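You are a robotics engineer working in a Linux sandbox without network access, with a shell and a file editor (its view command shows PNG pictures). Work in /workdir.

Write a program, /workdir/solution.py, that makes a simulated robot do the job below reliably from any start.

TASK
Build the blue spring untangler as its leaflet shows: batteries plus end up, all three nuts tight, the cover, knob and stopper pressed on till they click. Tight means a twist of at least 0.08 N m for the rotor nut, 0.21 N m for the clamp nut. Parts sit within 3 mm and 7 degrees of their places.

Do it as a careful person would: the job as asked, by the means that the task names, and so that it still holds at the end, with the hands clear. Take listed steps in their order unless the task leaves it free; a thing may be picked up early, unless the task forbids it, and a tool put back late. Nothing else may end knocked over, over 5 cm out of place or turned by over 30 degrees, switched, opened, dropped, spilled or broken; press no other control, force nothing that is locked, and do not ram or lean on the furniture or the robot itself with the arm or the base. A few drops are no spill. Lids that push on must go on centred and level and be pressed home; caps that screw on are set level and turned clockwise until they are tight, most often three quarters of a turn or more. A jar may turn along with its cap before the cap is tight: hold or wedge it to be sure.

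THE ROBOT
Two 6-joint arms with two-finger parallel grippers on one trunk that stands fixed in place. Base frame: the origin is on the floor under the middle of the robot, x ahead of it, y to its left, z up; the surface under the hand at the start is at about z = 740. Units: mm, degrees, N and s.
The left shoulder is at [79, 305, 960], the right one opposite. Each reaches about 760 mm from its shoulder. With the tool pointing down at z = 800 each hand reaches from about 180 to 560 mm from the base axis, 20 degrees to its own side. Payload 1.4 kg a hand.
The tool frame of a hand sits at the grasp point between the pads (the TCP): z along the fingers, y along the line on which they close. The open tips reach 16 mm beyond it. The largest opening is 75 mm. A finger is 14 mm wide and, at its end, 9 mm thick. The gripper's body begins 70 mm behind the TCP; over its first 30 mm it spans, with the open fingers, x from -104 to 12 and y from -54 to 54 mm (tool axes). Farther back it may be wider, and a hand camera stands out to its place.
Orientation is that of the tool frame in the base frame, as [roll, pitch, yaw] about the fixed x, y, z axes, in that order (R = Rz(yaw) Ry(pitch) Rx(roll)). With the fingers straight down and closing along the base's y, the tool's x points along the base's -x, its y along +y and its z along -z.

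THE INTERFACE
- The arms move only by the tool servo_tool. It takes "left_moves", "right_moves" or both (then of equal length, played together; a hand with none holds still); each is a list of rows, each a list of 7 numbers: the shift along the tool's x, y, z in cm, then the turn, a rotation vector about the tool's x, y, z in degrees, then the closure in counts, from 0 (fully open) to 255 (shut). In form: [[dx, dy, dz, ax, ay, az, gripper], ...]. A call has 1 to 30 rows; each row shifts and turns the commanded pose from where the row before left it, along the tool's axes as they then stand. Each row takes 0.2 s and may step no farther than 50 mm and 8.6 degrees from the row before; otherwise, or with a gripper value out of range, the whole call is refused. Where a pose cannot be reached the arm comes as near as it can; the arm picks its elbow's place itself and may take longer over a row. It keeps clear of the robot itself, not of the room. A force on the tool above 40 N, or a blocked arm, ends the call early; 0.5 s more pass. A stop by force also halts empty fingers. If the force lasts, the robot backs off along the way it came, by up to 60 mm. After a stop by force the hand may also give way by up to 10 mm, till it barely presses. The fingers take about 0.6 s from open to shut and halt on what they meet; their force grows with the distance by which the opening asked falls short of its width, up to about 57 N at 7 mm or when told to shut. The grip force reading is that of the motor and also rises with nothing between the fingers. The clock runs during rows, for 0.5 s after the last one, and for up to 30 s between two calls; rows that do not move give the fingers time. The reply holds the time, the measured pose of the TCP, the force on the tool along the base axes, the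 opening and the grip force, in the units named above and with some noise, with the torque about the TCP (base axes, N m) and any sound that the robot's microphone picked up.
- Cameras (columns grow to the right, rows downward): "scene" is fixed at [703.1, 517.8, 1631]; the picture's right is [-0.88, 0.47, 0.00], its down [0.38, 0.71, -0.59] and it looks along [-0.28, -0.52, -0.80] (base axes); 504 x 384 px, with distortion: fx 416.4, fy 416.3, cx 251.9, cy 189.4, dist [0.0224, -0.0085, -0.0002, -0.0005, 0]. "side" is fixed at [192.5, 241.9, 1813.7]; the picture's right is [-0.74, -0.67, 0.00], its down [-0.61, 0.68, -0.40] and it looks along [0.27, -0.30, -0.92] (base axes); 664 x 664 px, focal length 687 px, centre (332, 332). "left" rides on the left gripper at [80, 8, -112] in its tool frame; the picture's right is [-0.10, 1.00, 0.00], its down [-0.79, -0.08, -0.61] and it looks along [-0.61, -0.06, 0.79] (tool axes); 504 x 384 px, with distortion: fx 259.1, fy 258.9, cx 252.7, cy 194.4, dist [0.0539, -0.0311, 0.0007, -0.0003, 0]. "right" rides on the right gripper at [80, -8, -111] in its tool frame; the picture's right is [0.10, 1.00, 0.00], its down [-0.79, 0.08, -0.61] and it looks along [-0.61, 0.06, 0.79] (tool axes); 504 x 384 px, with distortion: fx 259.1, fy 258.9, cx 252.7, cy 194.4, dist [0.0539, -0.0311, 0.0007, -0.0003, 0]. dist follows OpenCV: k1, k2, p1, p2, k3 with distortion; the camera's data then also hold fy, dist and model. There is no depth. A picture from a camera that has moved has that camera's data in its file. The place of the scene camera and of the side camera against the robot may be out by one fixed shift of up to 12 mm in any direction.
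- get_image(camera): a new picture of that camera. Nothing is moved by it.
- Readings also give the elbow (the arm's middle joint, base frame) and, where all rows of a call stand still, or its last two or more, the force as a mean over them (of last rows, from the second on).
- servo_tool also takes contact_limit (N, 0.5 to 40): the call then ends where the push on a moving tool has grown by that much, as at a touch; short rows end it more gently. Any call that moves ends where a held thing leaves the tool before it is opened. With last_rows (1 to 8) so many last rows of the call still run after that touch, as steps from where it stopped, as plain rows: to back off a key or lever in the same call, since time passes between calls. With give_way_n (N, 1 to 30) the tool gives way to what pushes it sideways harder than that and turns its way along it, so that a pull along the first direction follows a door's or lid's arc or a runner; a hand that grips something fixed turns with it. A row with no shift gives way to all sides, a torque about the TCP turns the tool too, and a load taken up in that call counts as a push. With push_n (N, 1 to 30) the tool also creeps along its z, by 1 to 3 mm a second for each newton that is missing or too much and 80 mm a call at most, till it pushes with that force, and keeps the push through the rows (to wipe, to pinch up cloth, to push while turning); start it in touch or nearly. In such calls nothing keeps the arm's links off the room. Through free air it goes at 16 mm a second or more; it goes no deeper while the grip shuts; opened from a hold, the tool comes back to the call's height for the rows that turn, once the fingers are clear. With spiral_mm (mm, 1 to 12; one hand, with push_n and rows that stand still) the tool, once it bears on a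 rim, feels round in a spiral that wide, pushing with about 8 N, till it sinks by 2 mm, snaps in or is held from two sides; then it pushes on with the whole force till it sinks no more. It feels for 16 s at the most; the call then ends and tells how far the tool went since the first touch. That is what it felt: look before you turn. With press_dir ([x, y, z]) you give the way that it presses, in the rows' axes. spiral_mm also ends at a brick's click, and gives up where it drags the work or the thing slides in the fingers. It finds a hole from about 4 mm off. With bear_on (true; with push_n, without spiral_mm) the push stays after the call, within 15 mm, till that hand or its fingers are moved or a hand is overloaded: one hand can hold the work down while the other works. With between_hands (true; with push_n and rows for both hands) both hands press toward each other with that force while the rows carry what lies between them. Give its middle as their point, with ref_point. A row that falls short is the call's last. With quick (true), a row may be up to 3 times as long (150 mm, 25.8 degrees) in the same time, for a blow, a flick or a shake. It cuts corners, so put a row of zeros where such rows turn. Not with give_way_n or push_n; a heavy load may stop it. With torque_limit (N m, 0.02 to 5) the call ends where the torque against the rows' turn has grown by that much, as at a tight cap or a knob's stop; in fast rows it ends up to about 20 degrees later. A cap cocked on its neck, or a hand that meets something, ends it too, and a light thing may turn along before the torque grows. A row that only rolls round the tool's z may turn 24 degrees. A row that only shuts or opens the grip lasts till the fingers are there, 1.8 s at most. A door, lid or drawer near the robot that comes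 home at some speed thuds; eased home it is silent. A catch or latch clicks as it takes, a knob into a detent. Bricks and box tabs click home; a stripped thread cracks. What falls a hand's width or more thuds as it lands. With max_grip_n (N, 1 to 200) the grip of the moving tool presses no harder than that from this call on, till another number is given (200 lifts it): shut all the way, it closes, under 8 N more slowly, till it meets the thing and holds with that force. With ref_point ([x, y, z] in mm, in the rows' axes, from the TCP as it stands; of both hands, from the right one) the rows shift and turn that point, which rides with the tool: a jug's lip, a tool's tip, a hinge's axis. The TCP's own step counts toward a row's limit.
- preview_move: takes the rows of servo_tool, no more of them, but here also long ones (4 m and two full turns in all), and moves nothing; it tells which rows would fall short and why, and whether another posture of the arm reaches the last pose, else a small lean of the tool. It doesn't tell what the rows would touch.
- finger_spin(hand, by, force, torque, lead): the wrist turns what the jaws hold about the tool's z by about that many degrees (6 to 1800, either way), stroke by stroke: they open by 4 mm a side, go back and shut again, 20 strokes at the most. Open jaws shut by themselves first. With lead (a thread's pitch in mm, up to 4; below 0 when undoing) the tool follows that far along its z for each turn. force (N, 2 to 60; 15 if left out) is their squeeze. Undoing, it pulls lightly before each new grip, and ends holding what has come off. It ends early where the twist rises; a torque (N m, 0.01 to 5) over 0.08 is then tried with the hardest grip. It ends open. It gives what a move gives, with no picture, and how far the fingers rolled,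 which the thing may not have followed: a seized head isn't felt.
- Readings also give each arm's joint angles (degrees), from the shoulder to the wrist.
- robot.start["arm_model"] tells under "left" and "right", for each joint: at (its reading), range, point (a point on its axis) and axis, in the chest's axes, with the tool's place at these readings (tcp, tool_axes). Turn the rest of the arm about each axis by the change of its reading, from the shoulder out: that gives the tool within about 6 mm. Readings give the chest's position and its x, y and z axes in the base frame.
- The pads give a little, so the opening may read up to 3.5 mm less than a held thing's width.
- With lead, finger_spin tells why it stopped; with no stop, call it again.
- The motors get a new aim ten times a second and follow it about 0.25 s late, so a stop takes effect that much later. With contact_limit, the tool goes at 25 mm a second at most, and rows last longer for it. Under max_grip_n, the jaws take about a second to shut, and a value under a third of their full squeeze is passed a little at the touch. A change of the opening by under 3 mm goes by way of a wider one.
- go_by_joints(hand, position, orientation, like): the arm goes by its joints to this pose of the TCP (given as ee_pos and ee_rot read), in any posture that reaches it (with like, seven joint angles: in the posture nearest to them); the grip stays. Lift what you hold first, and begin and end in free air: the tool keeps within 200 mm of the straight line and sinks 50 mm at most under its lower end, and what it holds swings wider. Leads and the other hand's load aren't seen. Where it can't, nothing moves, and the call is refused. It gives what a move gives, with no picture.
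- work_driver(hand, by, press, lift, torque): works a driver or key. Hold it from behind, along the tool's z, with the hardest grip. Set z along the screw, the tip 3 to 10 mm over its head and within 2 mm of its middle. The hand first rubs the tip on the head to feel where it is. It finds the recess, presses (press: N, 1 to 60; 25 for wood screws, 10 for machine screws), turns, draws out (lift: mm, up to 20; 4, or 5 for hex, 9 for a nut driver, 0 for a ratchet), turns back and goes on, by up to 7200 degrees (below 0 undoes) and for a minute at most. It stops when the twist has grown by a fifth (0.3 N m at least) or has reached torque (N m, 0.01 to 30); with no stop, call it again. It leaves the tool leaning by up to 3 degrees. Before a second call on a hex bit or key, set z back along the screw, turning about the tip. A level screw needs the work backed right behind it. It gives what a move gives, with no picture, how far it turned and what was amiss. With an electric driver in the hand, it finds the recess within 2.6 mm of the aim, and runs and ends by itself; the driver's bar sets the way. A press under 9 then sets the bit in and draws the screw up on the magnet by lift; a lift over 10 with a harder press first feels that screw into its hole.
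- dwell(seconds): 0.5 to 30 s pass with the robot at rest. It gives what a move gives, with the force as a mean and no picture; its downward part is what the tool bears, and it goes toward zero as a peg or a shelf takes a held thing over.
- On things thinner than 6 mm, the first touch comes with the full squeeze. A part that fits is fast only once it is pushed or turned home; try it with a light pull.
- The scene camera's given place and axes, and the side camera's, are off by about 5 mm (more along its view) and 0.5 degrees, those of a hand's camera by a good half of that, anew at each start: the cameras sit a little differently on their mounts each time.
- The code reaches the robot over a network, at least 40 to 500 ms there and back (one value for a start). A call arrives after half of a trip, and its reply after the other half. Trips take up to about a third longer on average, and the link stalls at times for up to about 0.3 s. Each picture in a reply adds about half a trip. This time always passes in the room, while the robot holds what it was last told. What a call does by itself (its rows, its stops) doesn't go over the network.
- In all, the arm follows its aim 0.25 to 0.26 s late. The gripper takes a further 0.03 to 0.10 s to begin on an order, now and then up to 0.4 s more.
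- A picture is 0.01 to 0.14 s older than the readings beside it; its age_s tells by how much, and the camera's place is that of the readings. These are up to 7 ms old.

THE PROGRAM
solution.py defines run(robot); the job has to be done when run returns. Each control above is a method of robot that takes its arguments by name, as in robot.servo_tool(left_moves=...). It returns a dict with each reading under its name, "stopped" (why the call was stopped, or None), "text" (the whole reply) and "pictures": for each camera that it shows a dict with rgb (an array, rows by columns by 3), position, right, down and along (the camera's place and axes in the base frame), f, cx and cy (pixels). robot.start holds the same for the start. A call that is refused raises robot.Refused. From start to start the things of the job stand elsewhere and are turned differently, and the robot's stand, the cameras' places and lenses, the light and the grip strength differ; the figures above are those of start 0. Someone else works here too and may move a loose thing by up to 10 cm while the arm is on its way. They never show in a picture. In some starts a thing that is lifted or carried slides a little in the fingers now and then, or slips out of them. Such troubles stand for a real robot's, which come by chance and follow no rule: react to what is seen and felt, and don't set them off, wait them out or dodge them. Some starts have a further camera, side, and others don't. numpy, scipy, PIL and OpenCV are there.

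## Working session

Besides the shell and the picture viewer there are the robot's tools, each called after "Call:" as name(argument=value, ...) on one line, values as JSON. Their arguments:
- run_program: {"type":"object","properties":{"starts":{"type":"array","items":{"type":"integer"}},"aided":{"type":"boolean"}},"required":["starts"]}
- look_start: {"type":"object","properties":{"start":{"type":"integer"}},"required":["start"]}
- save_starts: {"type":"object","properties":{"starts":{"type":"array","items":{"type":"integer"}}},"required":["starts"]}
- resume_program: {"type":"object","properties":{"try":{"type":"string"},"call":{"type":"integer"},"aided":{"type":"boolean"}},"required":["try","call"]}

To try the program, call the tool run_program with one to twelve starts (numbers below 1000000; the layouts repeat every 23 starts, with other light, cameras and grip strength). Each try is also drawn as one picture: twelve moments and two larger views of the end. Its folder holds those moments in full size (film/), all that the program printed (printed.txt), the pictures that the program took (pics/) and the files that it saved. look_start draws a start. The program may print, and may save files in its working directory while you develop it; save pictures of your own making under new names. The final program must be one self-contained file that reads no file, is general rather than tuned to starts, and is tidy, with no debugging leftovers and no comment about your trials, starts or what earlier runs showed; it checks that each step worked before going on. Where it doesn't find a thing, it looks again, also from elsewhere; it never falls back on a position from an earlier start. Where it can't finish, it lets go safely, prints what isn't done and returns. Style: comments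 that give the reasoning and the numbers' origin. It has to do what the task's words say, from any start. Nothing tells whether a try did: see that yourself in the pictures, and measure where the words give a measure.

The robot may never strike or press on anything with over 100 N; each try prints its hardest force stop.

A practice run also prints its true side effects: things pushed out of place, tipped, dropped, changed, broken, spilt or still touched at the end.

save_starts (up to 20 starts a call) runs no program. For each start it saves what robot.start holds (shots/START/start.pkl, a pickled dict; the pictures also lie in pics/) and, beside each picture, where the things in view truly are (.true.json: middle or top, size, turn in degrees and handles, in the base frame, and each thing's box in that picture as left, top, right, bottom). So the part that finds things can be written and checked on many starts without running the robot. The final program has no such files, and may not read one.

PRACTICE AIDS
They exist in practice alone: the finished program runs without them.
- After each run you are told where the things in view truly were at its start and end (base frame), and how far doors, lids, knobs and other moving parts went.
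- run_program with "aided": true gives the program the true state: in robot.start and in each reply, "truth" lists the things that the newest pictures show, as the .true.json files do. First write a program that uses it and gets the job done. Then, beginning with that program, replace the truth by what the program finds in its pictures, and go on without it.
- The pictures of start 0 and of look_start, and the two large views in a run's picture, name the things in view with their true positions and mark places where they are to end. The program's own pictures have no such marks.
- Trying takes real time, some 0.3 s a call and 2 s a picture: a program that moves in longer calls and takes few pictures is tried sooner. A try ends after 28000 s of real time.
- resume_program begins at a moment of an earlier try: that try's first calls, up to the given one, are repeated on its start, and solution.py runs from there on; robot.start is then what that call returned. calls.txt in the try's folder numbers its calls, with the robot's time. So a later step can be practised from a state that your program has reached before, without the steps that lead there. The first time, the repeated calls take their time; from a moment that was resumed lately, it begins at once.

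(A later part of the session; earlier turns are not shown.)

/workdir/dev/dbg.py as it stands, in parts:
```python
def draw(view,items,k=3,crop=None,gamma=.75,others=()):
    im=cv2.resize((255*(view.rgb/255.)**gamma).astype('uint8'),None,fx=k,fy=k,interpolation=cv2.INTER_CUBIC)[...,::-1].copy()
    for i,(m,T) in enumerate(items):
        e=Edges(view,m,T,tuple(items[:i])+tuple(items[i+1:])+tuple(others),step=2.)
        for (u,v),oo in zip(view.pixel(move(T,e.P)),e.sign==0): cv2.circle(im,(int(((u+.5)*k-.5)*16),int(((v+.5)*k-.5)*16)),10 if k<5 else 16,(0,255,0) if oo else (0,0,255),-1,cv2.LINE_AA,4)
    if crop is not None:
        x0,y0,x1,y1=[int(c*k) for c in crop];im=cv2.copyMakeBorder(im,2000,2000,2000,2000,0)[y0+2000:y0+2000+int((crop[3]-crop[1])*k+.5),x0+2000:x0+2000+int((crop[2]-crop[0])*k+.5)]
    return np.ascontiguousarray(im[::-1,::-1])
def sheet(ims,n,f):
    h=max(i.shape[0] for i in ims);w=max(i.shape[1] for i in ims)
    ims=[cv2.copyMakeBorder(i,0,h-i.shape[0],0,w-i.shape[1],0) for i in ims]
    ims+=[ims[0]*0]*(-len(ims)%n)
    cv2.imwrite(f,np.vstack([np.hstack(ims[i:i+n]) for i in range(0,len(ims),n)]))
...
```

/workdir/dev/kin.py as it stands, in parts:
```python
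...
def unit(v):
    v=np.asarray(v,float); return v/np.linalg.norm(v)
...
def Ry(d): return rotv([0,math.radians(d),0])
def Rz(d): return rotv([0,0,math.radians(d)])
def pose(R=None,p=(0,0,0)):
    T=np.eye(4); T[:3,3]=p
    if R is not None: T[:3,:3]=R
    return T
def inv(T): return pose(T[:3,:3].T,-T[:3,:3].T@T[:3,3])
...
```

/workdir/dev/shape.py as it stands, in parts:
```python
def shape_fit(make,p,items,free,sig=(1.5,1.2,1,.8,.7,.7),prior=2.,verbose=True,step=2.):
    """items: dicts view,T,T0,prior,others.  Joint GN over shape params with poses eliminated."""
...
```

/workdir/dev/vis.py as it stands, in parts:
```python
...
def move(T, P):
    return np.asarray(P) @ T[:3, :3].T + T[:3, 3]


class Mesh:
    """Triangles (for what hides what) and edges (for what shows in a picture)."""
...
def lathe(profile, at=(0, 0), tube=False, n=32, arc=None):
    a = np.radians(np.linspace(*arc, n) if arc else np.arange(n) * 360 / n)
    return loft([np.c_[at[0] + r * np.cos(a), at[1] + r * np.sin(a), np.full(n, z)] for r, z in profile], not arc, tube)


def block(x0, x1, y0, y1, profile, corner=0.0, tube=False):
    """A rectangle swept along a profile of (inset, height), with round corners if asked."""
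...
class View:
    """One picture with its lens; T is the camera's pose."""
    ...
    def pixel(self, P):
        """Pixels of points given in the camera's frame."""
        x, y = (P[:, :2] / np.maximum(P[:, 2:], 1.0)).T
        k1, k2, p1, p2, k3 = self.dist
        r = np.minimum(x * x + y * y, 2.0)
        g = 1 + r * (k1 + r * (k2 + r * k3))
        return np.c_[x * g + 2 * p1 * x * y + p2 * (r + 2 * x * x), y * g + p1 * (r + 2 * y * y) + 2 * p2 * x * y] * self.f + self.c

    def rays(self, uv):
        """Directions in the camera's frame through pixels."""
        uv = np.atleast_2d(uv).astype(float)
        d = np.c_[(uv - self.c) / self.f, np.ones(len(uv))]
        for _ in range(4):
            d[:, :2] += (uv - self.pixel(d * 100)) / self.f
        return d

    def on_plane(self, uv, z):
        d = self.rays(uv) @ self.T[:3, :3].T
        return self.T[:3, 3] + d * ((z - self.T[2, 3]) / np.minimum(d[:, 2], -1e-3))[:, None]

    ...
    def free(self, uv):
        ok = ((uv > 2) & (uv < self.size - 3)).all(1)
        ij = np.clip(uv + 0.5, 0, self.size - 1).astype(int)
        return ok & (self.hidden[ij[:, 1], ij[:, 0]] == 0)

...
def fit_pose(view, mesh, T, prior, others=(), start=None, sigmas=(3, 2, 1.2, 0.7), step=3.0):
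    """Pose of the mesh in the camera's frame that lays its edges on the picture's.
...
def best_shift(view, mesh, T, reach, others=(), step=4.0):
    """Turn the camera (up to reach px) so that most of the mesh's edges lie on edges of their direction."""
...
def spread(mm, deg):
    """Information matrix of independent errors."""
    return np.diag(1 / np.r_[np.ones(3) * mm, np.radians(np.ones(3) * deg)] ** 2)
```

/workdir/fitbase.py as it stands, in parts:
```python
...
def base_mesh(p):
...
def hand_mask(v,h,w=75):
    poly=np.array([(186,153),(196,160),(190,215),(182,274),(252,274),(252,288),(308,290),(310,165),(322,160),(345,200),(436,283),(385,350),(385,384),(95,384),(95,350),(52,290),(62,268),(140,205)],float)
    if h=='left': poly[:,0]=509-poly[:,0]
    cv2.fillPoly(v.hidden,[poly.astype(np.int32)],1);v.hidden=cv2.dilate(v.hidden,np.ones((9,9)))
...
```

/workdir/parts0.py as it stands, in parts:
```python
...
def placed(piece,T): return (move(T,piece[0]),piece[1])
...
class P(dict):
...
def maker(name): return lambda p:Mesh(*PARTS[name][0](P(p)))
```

View /workdir/v/a.png

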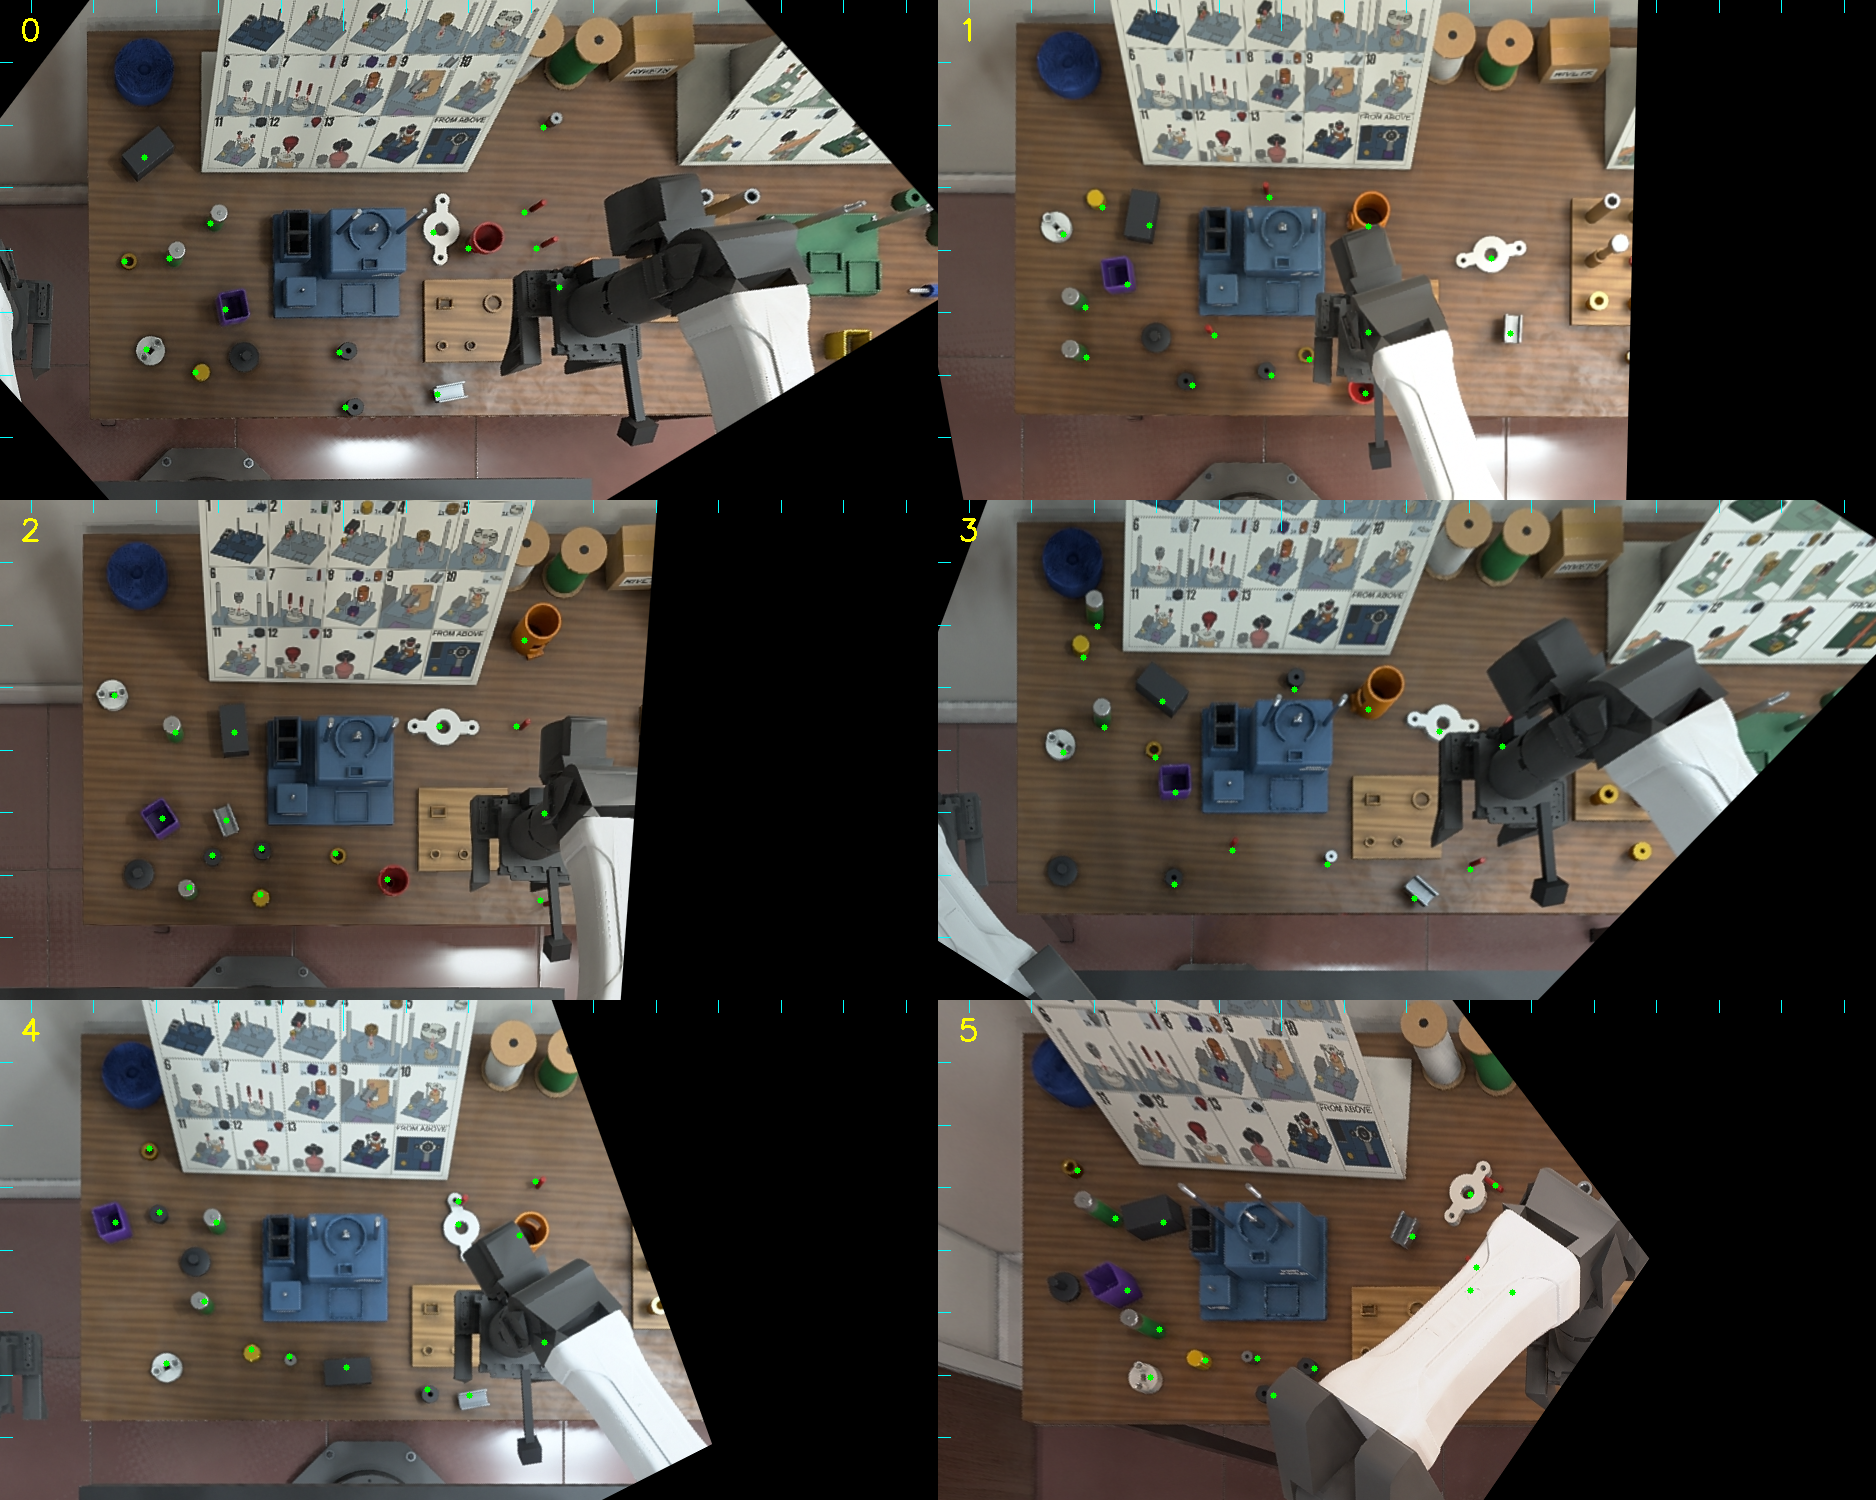

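```bash
cd /workdir; cat > s3.py <<'EOF'
exec(open('parts0.py').read())
pb,D=pickle.load(open('basefits3.pkl','rb'));M=base_mesh(pb);L=pickle.load(open('layouts.pkl','rb'))
st=pickle.load(open('shots/0/start.pkl','rb'));v=View(st['pictures']['side']);B=L[0][0]
T,sc=best_shift(v,M,inv(v.T)@B,14,step=2.);T,H,sh=fit_pose(v,M,T,spread(8,.5),sigmas=(2,1.2,1,.7),step=2.);v.T=inv(T);print(sh)
bl,br=v.on_plane([(187,357),(357,212)],0);print(bl,br)
for uv,y in (((76,219),bl[1]),((287,51),br[1])):
    d=v.rays(uv)[0]@v.T[:3,:3].T;print(v.T[:3,3]+d*(y-v.T[1,3])/d[1])
print('twine',v.on_plane([(82,335)],40),'spools',v.on_plane([(313,100),(346,77)],75),'box',v.on_plane([(375,45)],60))
print('board',v.on_plane([(403,288),(452,321)],9))
# board and stopper from hand views with the camera placed by the base
def m_board(p): return [block(p.x0,p.x1,p.y0,p.y1,[(0,0),(0,p.h)])]+[lathe([(o,p.h),(o,z),(i,z),(i,p.h)],(x,y),True,20) for x,y,o,i,z in ((p.ax,p.ay,p.ao,p.ai,p.az),(p.ax,p.by,p.ao,p.ai,p.az),(p.rx,p.ry,p.ro,p.ri,p.rz))]+[block(p.sx-p.sa,p.sx+p.sa,p.sy-p.sb,p.sy+p.sb,[(0,p.h),(0,p.sz),(3,p.sz),(3,p.h)],tube=True)]
def m_stop(p): return [lathe([(p.n,0),(p.n,p.z0)]),lathe([(p.r,p.z0),(p.r,p.z1)],n=48),lathe([(p.k,p.z1),(p.k,p.h)],n=24)]
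ims=[]
for fn,p,fixed in ((m_board,dict(x0=-178,x1=-50,y0=-245,y1=-118,h=9,ax=-152,ay=-150,by=-195,ao=8,ai=5,az=15,rx=-85,ry=-222,ro=13.5,ri=10,rz=15,sx=-87,sy=-150,sa=8,sb=11,sz=15),[]),):
  make=lambda p:Mesh(*fn(P(p)));items=[]
  for s,i,h,r,pic,B,T,sh in D:
    if sh<.7: continue
    v=View(pic,inv(T));hand_mask(v,h);c=move(T,[[-115,-180,9]])
    if c[0,2]>50 and v.free(v.pixel(c))[0] and np.linalg.norm(c)<420: items.append(dict(view=v,T=T,T0=T,prior=spread(.7,.1),s=s))
  print(len(items),[i['s'] for i in items])
  for it in items[::2][:6]: ims.append(draw(it['view'],[(make(p),it['T'])],1.5))
sheet(ims,2,'v/a.png')
EOF
OMP_NUM_THREADS=1 python s3.py
```

```text
0.7674158871981015
[118.2  243.41   0.  ] [  90.17 -159.43    0.  ]
[245.09 243.41 295.2 ]
[ 239.6  -159.43  287.1 ]
twine [[257.78 335.64  40.  ]] spools [[ 278.32 -250.54   75.  ]
 [ 268.45 -331.45   75.  ]] box [[ 287.67 -439.31   60.  ]]
board [[ -73.28  -91.14    9.  ]
 [-174.8   -97.81    9.  ]]
20 [0, 0, 18, 18, 18, 5, 5, 5, 5, 5, 5, 14, 14, 14, 14, 10, 10, 10, 10, 10]
```

View /workdir/v/a.png

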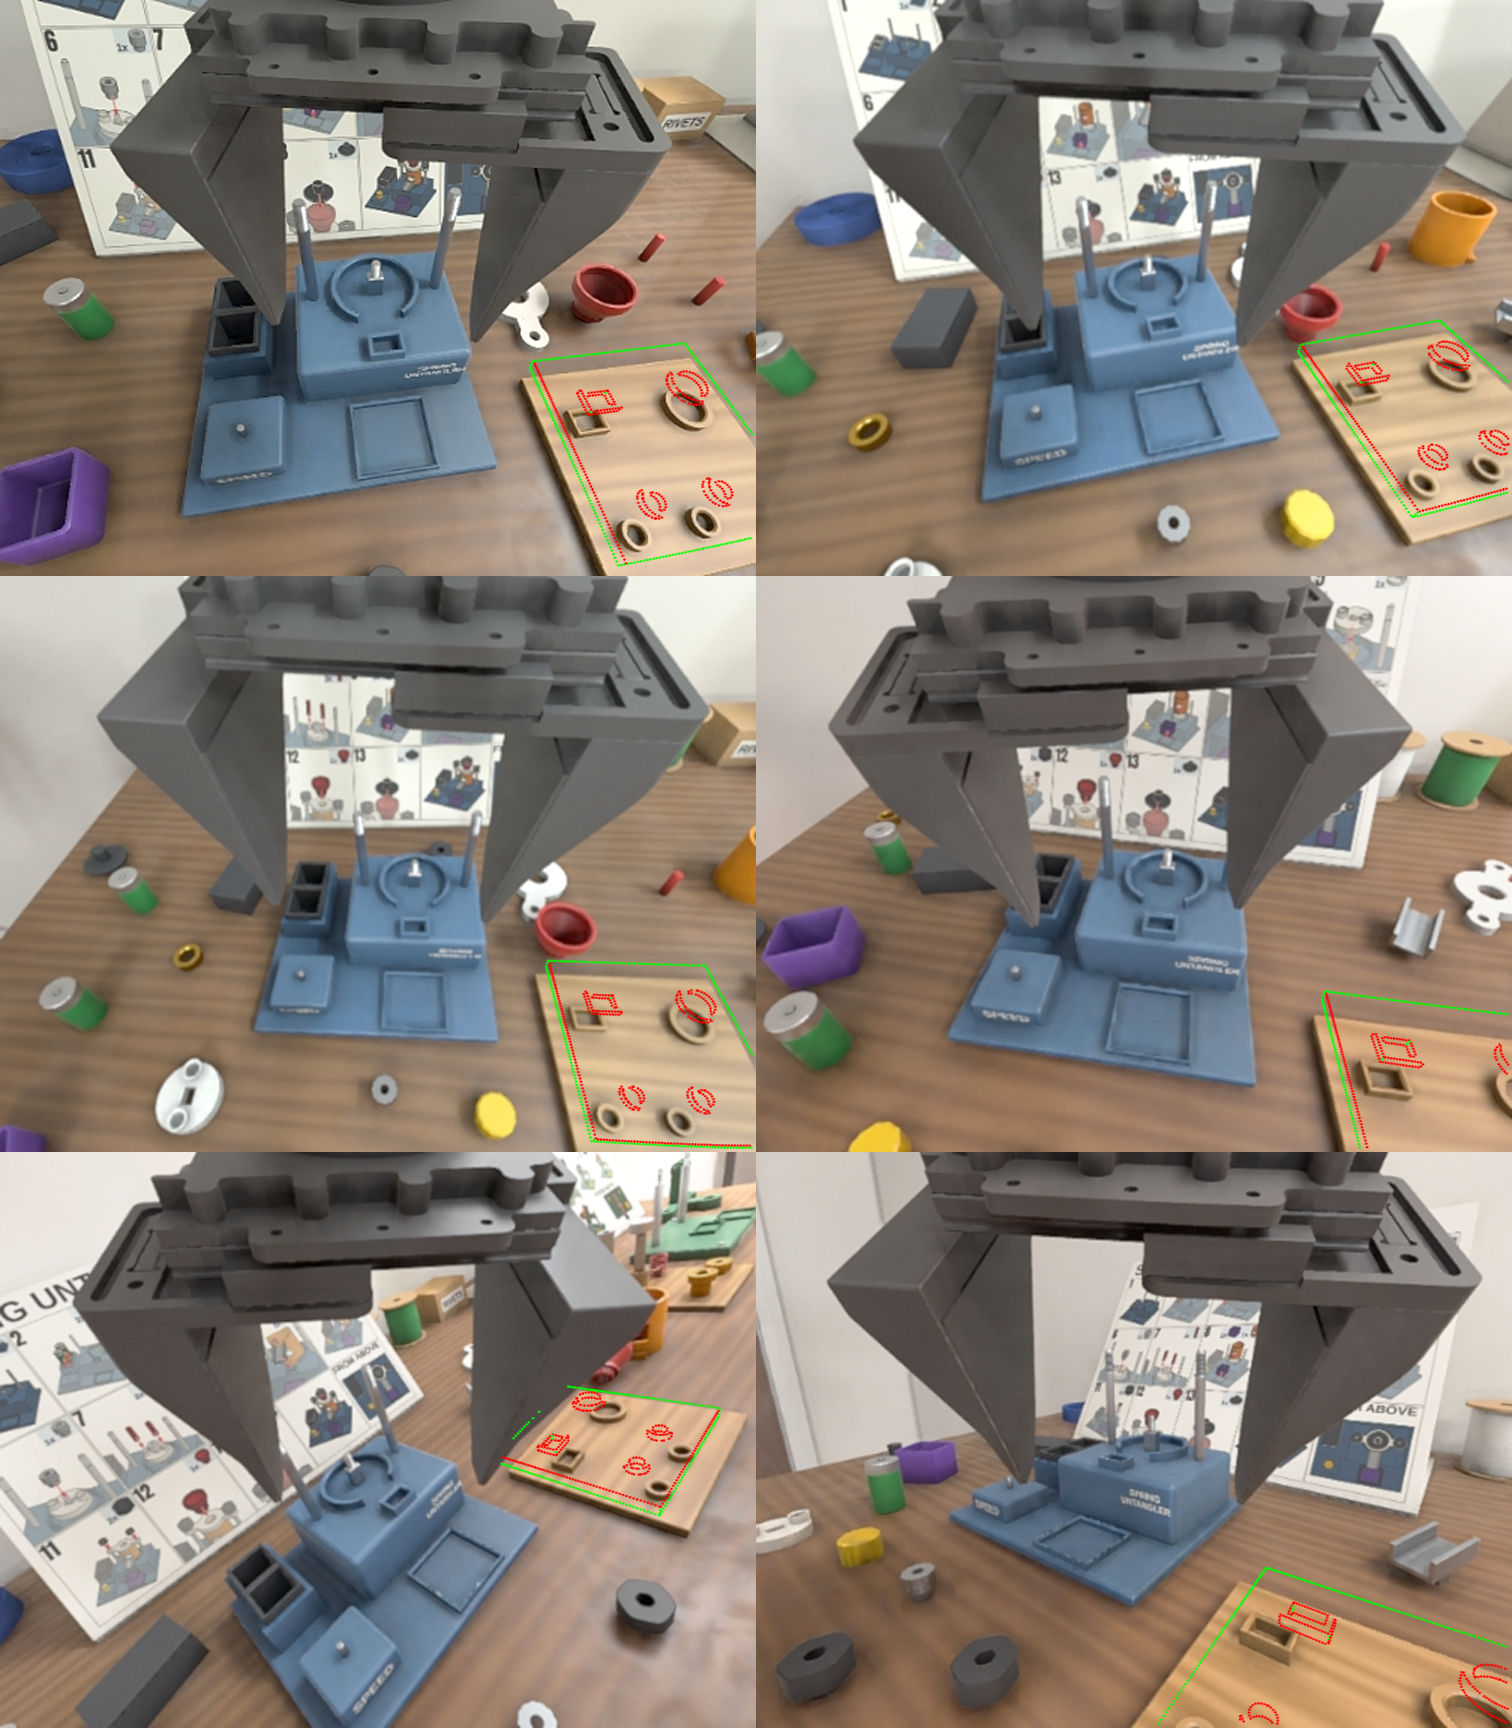

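```bash
cd /workdir; cat > s4.py <<'EOF'
exec(open('s3.py').read().split("ims=[]")[0])
ims=[]
def m_leaf(p): return [placed(block(0,4,p.y0,p.y1,[(0,0),(0,p.l)]),pose(Rz(p.w)@Ry(p.a),(p.x,0,0)))]
p=dict(x0=-190,x1=-63,y0=-240,y1=-108,h=8,ax=-169,ay=-135,by=-177,ao=8,ai=5,az=14,rx=-100,ry=-212,ro=13.5,ri=10,rz=14,sx=-101,sy=-138,sa=8,sb=11,sz=14)
make=lambda p:Mesh(*m_board(P(p)));items=[]
for s,i,h,r,pic,B,T,sh in D:
    if sh<.7: continue
    v=View(pic,inv(T));hand_mask(v,h);c=move(T,[[-125,-175,9]])
    if c[0,2]>50 and v.free(v.pixel(c))[0] and np.linalg.norm(c)<420: items.append(dict(view=v,T=T,T0=T,prior=spread(.5,.1),s=s))
p=shape_fit(make,p,items,list(p),sig=(4,4,3,3,2,2,2,1.5,1.5,1,1,.8,.8),prior=8,verbose=False,step=3.);print({k:round(x,1) for k,x in p.items()})
for it in items[::6][:2]: ims.append(draw(it['view'],[(make(p),it['T'])],1.5))
p=dict(y0=-185,y1=240,l=320,w=0,a=22,x=116);make=lambda p:Mesh(*m_leaf(P(p)));items=[]
for s,i,h,r,pic,B,T,sh in D[::3]:
    if sh<.7: continue
    v=View(pic,inv(T));hand_mask(v,h);items.append(dict(view=v,T=T,T0=T,prior=spread(.5,.1),s=s))
for it in items[::7][:2]: ims.append(draw(it['view'],[(make(p),it['T'])],1.5))
for s in (0,3):
    st=pickle.load(open(f'shots/{s}/start.pkl','rb'));v=View(st['pictures']['side']);B=L[s][0]
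    T,sc=best_shift(v,M,inv(v.T)@B,14,step=2.);T,H,sh=fit_pose(v,M,inv(v.T)@B,spread(10,.5),start=T,sigmas=(2,1.2,1,.7),step=2.);v.T=inv(T);ims.append(draw(v,[(make(p),T),(M,T)],1))
sheet(ims,2,'v/a.png')
EOF
OMP_NUM_THREADS=1 python s4.py
```

```text
0.7674158871981015
[118.2  243.41   0.  ] [  90.17 -159.43    0.  ]
[245.09 243.41 295.2 ]
[ 239.6  -159.43  287.1 ]
twine [[257.78 335.64  40.  ]] spools [[ 278.32 -250.54   75.  ]
 [ 268.45 -331.45   75.  ]] box [[ 287.67 -439.31   60.  ]]
board [[ -73.28  -91.14    9.  ]
 [-174.8   -97.81    9.  ]]
{'x0': -192.0, 'x1': -60.4, 'y0': -249.2, 'y1': -107.7, 'h': 0.6, 'ax': -166.7, 'ay': -133.0, 'by': -178.5, 'ao': 8.0, 'ai': 4.7, 'az': 7.3, 'rx': -99.5, 'ry': -215.3, 'ro': 15.2, 'ri': 10.5, 'rz': 6.8, 'sx': -99.8, 'sy': -138.1, 'sa': 8.5, 'sb': 11.7, 'sz': 8.1}
```

View /workdir/v/a.png

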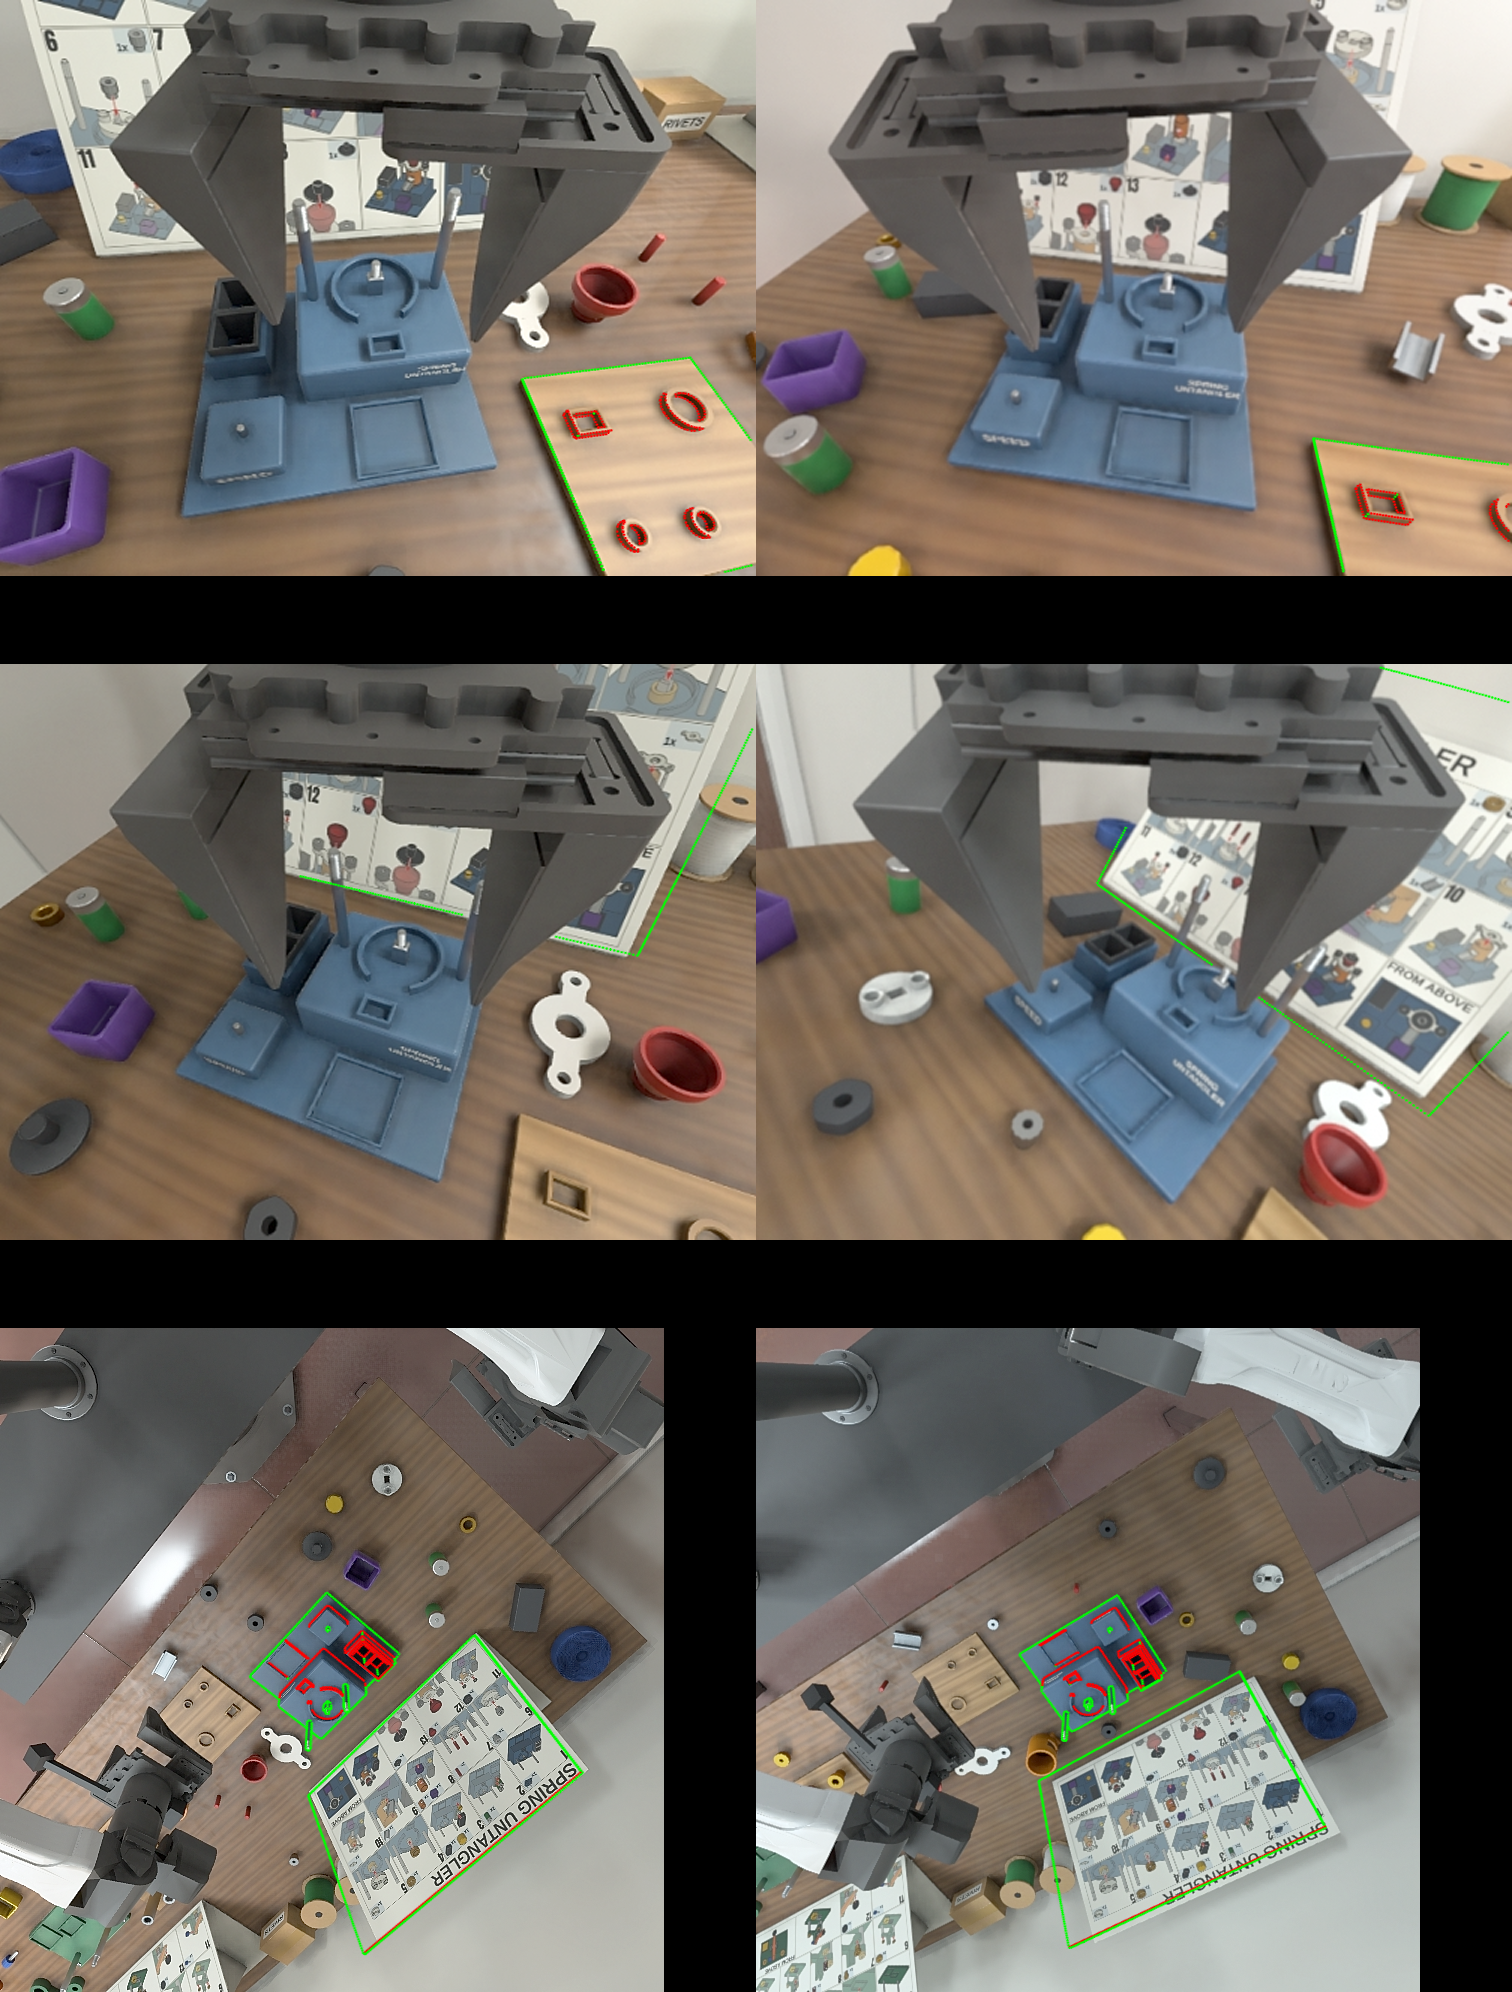

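```bash
cd /workdir; cat > s5.py <<'EOF'
exec(open('parts0.py').read())
pb,D=pickle.load(open('basefits3.pkl','rb'));M=base_mesh(pb);L=pickle.load(open('layouts.pkl','rb'));RES=pickle.load(open('partfits.pkl','rb'))
for s in (0,18,5,14,10):
    B,th=L[s];B=pose(None,B[:3,3]+[10,0,0]);out=[]
    for t in th:
        if t['tilt']>5 or t['name'] not in('battery cell','speed knob','spring cup','beater rotor','drum plate','clamp nut','feed hopper'): continue
        m=maker(t['name'])(RES[t['name']]);X=inv(B)@pose(Rz(t['yaw']+(0 if 'nut' in t['name'] else 90)),(*t['centre'][:2],t['foot_top_z'][0]-4));A=np.zeros((3,3));b=np.zeros(3);rays=[]
        c0=np.array([0,0,t['size'][2]/2])
        for s2,i,h,r,pic,_,T,sh in D:
            if s2!=s or sh<.7: continue
            v=View(pic,inv(T));hand_mask(v,h);c=move(T@X,[c0])
            if c[0,2]<50 or not v.free(v.pixel(c))[0] or np.linalg.norm(c)>380: continue
            Y,sc=best_shift(v,m,T@X,20,step=2.);Y,H,sh=fit_pose(v,m,T@X,spread((15,15,8),(.5,.5,3)),start=Y,sigmas=(2,1.5,1,.7),step=2.)
            if sh<.75: continue
            o=inv(T)[:3,3];d=unit(move(inv(T)@Y,c0)-o);Pm=np.eye(3)-np.outer(d,d);A+=Pm;b+=Pm@o;rays.append((o,Pm))
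        if len(rays)>=3 and np.linalg.eigvalsh(A)[0]>.1:
            x=np.linalg.solve(A,b);print(s,t['name'],len(rays),'foot z',(x[2]-c0[2]-(t['foot_top_z'][0]-740)).round(1),'at',x[:2].round(),'base at',(t['centre'][:2]-x[:2]).round(1),'res',np.mean([np.linalg.norm(Pm@(x-o)) for o,Pm in rays]).round(2))
EOF
OMP_NUM_THREADS=1 python s5.py
```

```text
0 spring cup 5 foot z -2.8 at [-104.  201.] base at [ 535.5 -146.4] res 0.25
0 drum plate 4 foot z -4.2 at [  20. -133.] base at [ 535.5 -145.4] res 0.12
18 beater rotor 7 foot z -3.3 at [-166.  169.] base at [ 535.8 -146. ] res 0.16
18 feed hopper 8 foot z -4.2 at [ -31. -129.] base at [ 535.9 -145. ] res 0.25
18 speed knob 10 foot z -2.6 at [-167.  -55.] base at [ 535.4 -145. ] res 0.27
18 clamp nut 3 foot z -3.6 at [-224.   97.] base at [ 535.9 -145.3] res 0.33
5 battery cell 3 foot z -3.0 at [-134.  207.] base at [585.6  54.8] res 0.31
5 speed knob 3 foot z -2.6 at [-183.  134.] base at [585.6  54.1] res 0.11
5 clamp nut 3 foot z -3.7 at [-238.   24.] base at [585.1  54.5] res 0.13
5 clamp nut 8 foot z -3.8 at [-195.  -41.] base at [584.9  55. ] res 0.2
14 spring cup 4 foot z -2.0 at [-196.  195.] base at [536.2 253.8] res 0.43
14 speed knob 6 foot z -2.7 at [-218.   96.] base at [535.4 254. ] res 0.47
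10 drum plate 5 foot z -3.5 at [  35. -143.] base at [535.1 -95.5] res 0.37
10 clamp nut 4 foot z -4.0 at [-244. -122.] base at [534.9 -94.9] res 0.55
10 clamp nut 4 foot z -4.1 at [-185.  139.] base at [535.2 -96.3] res 0.2
```

```bash
cd /workdir; cat fitbase2.py; python - <<'EOF'
import pickle
L=pickle.load(open('layouts.pkl','rb'))
for s in range(23):
    for t in L[s][1]:
        if t['foot_top_z'][0]!=740 or t['tilt']>1: print(s,t['name'],t['centre'],t['size'],t['yaw'],t['tilt'],t['foot_top_z'],L[s][0][:2,3].round())
EOF
```

```text
exec(open('fitbase.py').read().split("if __name__")[0]);exec(open('dev/shape.py').read())
data=pickle.load(open('basefits.pkl','rb'));items=[]
for s,i,h,r,p,B,T,sh in data:
    v=View(p);hand_mask(v,h);items.append(dict(view=v,T=T,T0=T,prior=spread(100,30)))
P0.update(pickle.load(open('basefits2.pkl','rb'))[0]);P0.update(pz=8,pe=1.5,hz=52,he=3,ke=3,cz=11,cw=2.5,ca=24.5,cb=26.5,sw=3,sa=8,sb=12,sz=58.5,ro=30.5,ri=27.6,rz=58,bw=3,ba=32.5,bb=16.5)
free=[k for k in P0 if k not in('thr','px0','pe','ch')]
p=shape_fit(base_mesh,P0,items,free,sig=(1.5,1.2,1.2,1,1,1,1,.8,.8,.8,.8,.8))
print({k:round(x,2) for k,x in p.items()})
M=base_mesh(p);pickle.dump((p,[d[:6]+(it['T'],it['share']) for d,it in zip(data,items)]),open('basefits3.pkl','wb'))
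sheet([draw(items[i]['view'],[(M,items[i]['T'])],4,c) for i,c in ((6,(60,10,380,240)),(5,(150,50,420,280)))],1,'v/a.png')
raise SystemExit
for key in sorted({(d[0],d[2]) for d in data}):
    A=np.eye(4)*1e-3;b=np.zeros(4);n_=0
    for d,it in zip(data,items):
        if (d[0],d[2])!=key: continue
        v,X=it['view'],it['T'];E=Edges(v,M,X,(),2.);P=E.P;uv,n,G=E.frame(v,X);where,power=E.peaks(v,uv,n,3);n_+=1
        w=power**2/(power**2+25)*np.sqrt(power/10)*np.exp(-.5*(where/1.)**2);m=w.sum(1);r=(w*where).sum(1)/(m+1e-9);W=m/(m+.3)
        J=np.c_[G,np.cross(P,G)];xy=(uv-v.c)/v.f;Js=np.c_[(n*xy).sum(1),n,(n*xy).sum(1)*(xy**2).sum(1)*2.59]
        Hp=np.linalg.inv(J.T@(J*W[:,None]));C=Js.T@(J*W[:,None]);A+=Js.T@(Js*W[:,None])-C@Hp@C.T;b+=Js.T@(W*r)-C@Hp@J.T@(W*r)
    print(key,n_,np.linalg.solve(A,b),np.sqrt(np.diag(np.linalg.inv(A)))*.5)
1 rotor nut [448.0, -226.0, 758.0] [18.0, 18.0, 18.0] 57.0 0 [749.0, 767.0] [579. -87.]
4 beater peg [602.0, -128.0, 765.0] [9.0, 9.0, 32.0] 125.0 3 [749.0, 781.0] [525.  56.]
5 beater peg [683.0, -276.0, 744.0] [9.0, 9.0, 32.0] 147.0 90 [738.0, 750.0] [579.  66.]
5 feed hopper [515.0, -235.0, 757.0] [47.0, 47.0, 42.0] -2.0 69 [719.0, 796.0] [579.  66.]
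9 outlet chute [414.0, -179.0, 763.0] [26.0, 43.0, 29.0] -86.0 0 [749.0, 778.0] [533.  45.]
10 feed hopper [504.0, -205.0, 758.0] [47.0, 47.0, 42.0] 62.0 68 [721.0, 795.0] [ 526. -102.]
11 feed hopper [371.0, -294.0, 770.0] [47.0, 47.0, 42.0] 116.0 0 [749.0, 791.0] [ 534. -150.]
13 beater peg [522.0, -62.0, 765.0] [9.0, 9.0, 32.0] 111.0 2 [749.0, 781.0] [527.  62.]
13 rotor nut [419.0, -53.0, 758.0] [18.0, 18.0, 18.0] 130.0 0 [749.0, 767.0] [527.  62.]
14 outlet chute [629.0, -16.0, 753.0] [26.0, 43.0, 29.0] -30.0 69 [734.0, 771.0] [524. 258.]
15 feed hopper [517.0, -117.0, 757.0] [47.0, 47.0, 42.0] 52.0 69 [719.0, 796.0] [532.  68.]
16 rotor nut [446.0, -189.0, 758.0] [18.0, 18.0, 18.0] 66.0 0 [749.0, 767.0] [535.  61.]
17 beater peg [442.0, -263.0, 765.0] [9.0, 9.0, 32.0] -80.0 0 [749.0, 781.0] [584. -89.]
21 feed hopper [576.0, -230.0, 770.0] [47.0, 47.0, 42.0] -65.0 0 [749.0, 791.0] [540. -46.]
22 feed hopper [534.0, -191.0, 770.0] [47.0, 47.0, 42.0] -153.0 0 [749.0, 791.0] [523. -42.]
```

```bash
cd /workdir; cat > s6.py <<'EOF'
exec(open('parts0.py').read())
L=pickle.load(open('layouts.pkl','rb'));ims=[]
for s,n in ((1,'rotor nut'),(24,'rotor nut'),(9,'outlet chute'),(32,'outlet chute'),(11,'feed hopper'),(34,'feed hopper'),(13,'rotor nut'),(36,'rotor nut'),(16,'rotor nut'),(39,'rotor nut'),(17,'beater peg')):
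    st=pickle.load(open(f'shots/{s}/start.pkl','rb'));t=[t for t in L[s][1] if t['name']==n and t['foot_top_z'][0]==749][0]
    for c in ('right','left'):
        v=View(st['pictures'][c]);C=move(inv(v.T),[t['centre']]);uv=v.pixel(C)[0]
        if C[0,2]>0 and 0<uv[0]<504 and 0<uv[1]<280: ims.append(draw(v,[],3,(uv[0]-65,uv[1]-65,uv[0]+65,uv[1]+65)));print(s,c,np.linalg.norm(C))
st,LOG,FR=pickle.load(open('runs/007_start13/log.pkl','rb'));ims.append(draw(View(LOG[0][3]),[],3,(0,0,130,130)))
sheet(ims,4,'v/a.png')
EOF
OMP_NUM_THREADS=1 python s6.py
```

```text
1 right 377.10214935102636
24 right 407.4419305740887
9 right 411.21573237762505
9 left 470.205414219006
32 right 360.3581682287787
11 right 344.11359993010393
34 right 371.1802384329613
13 right 579.5450021343856
36 right 378.59653592461484
36 left 440.30859067804704
16 right 524.7196186960564
39 right 379.16884713242916
39 left 484.52957849106707
17 right 374.84374208737546
```

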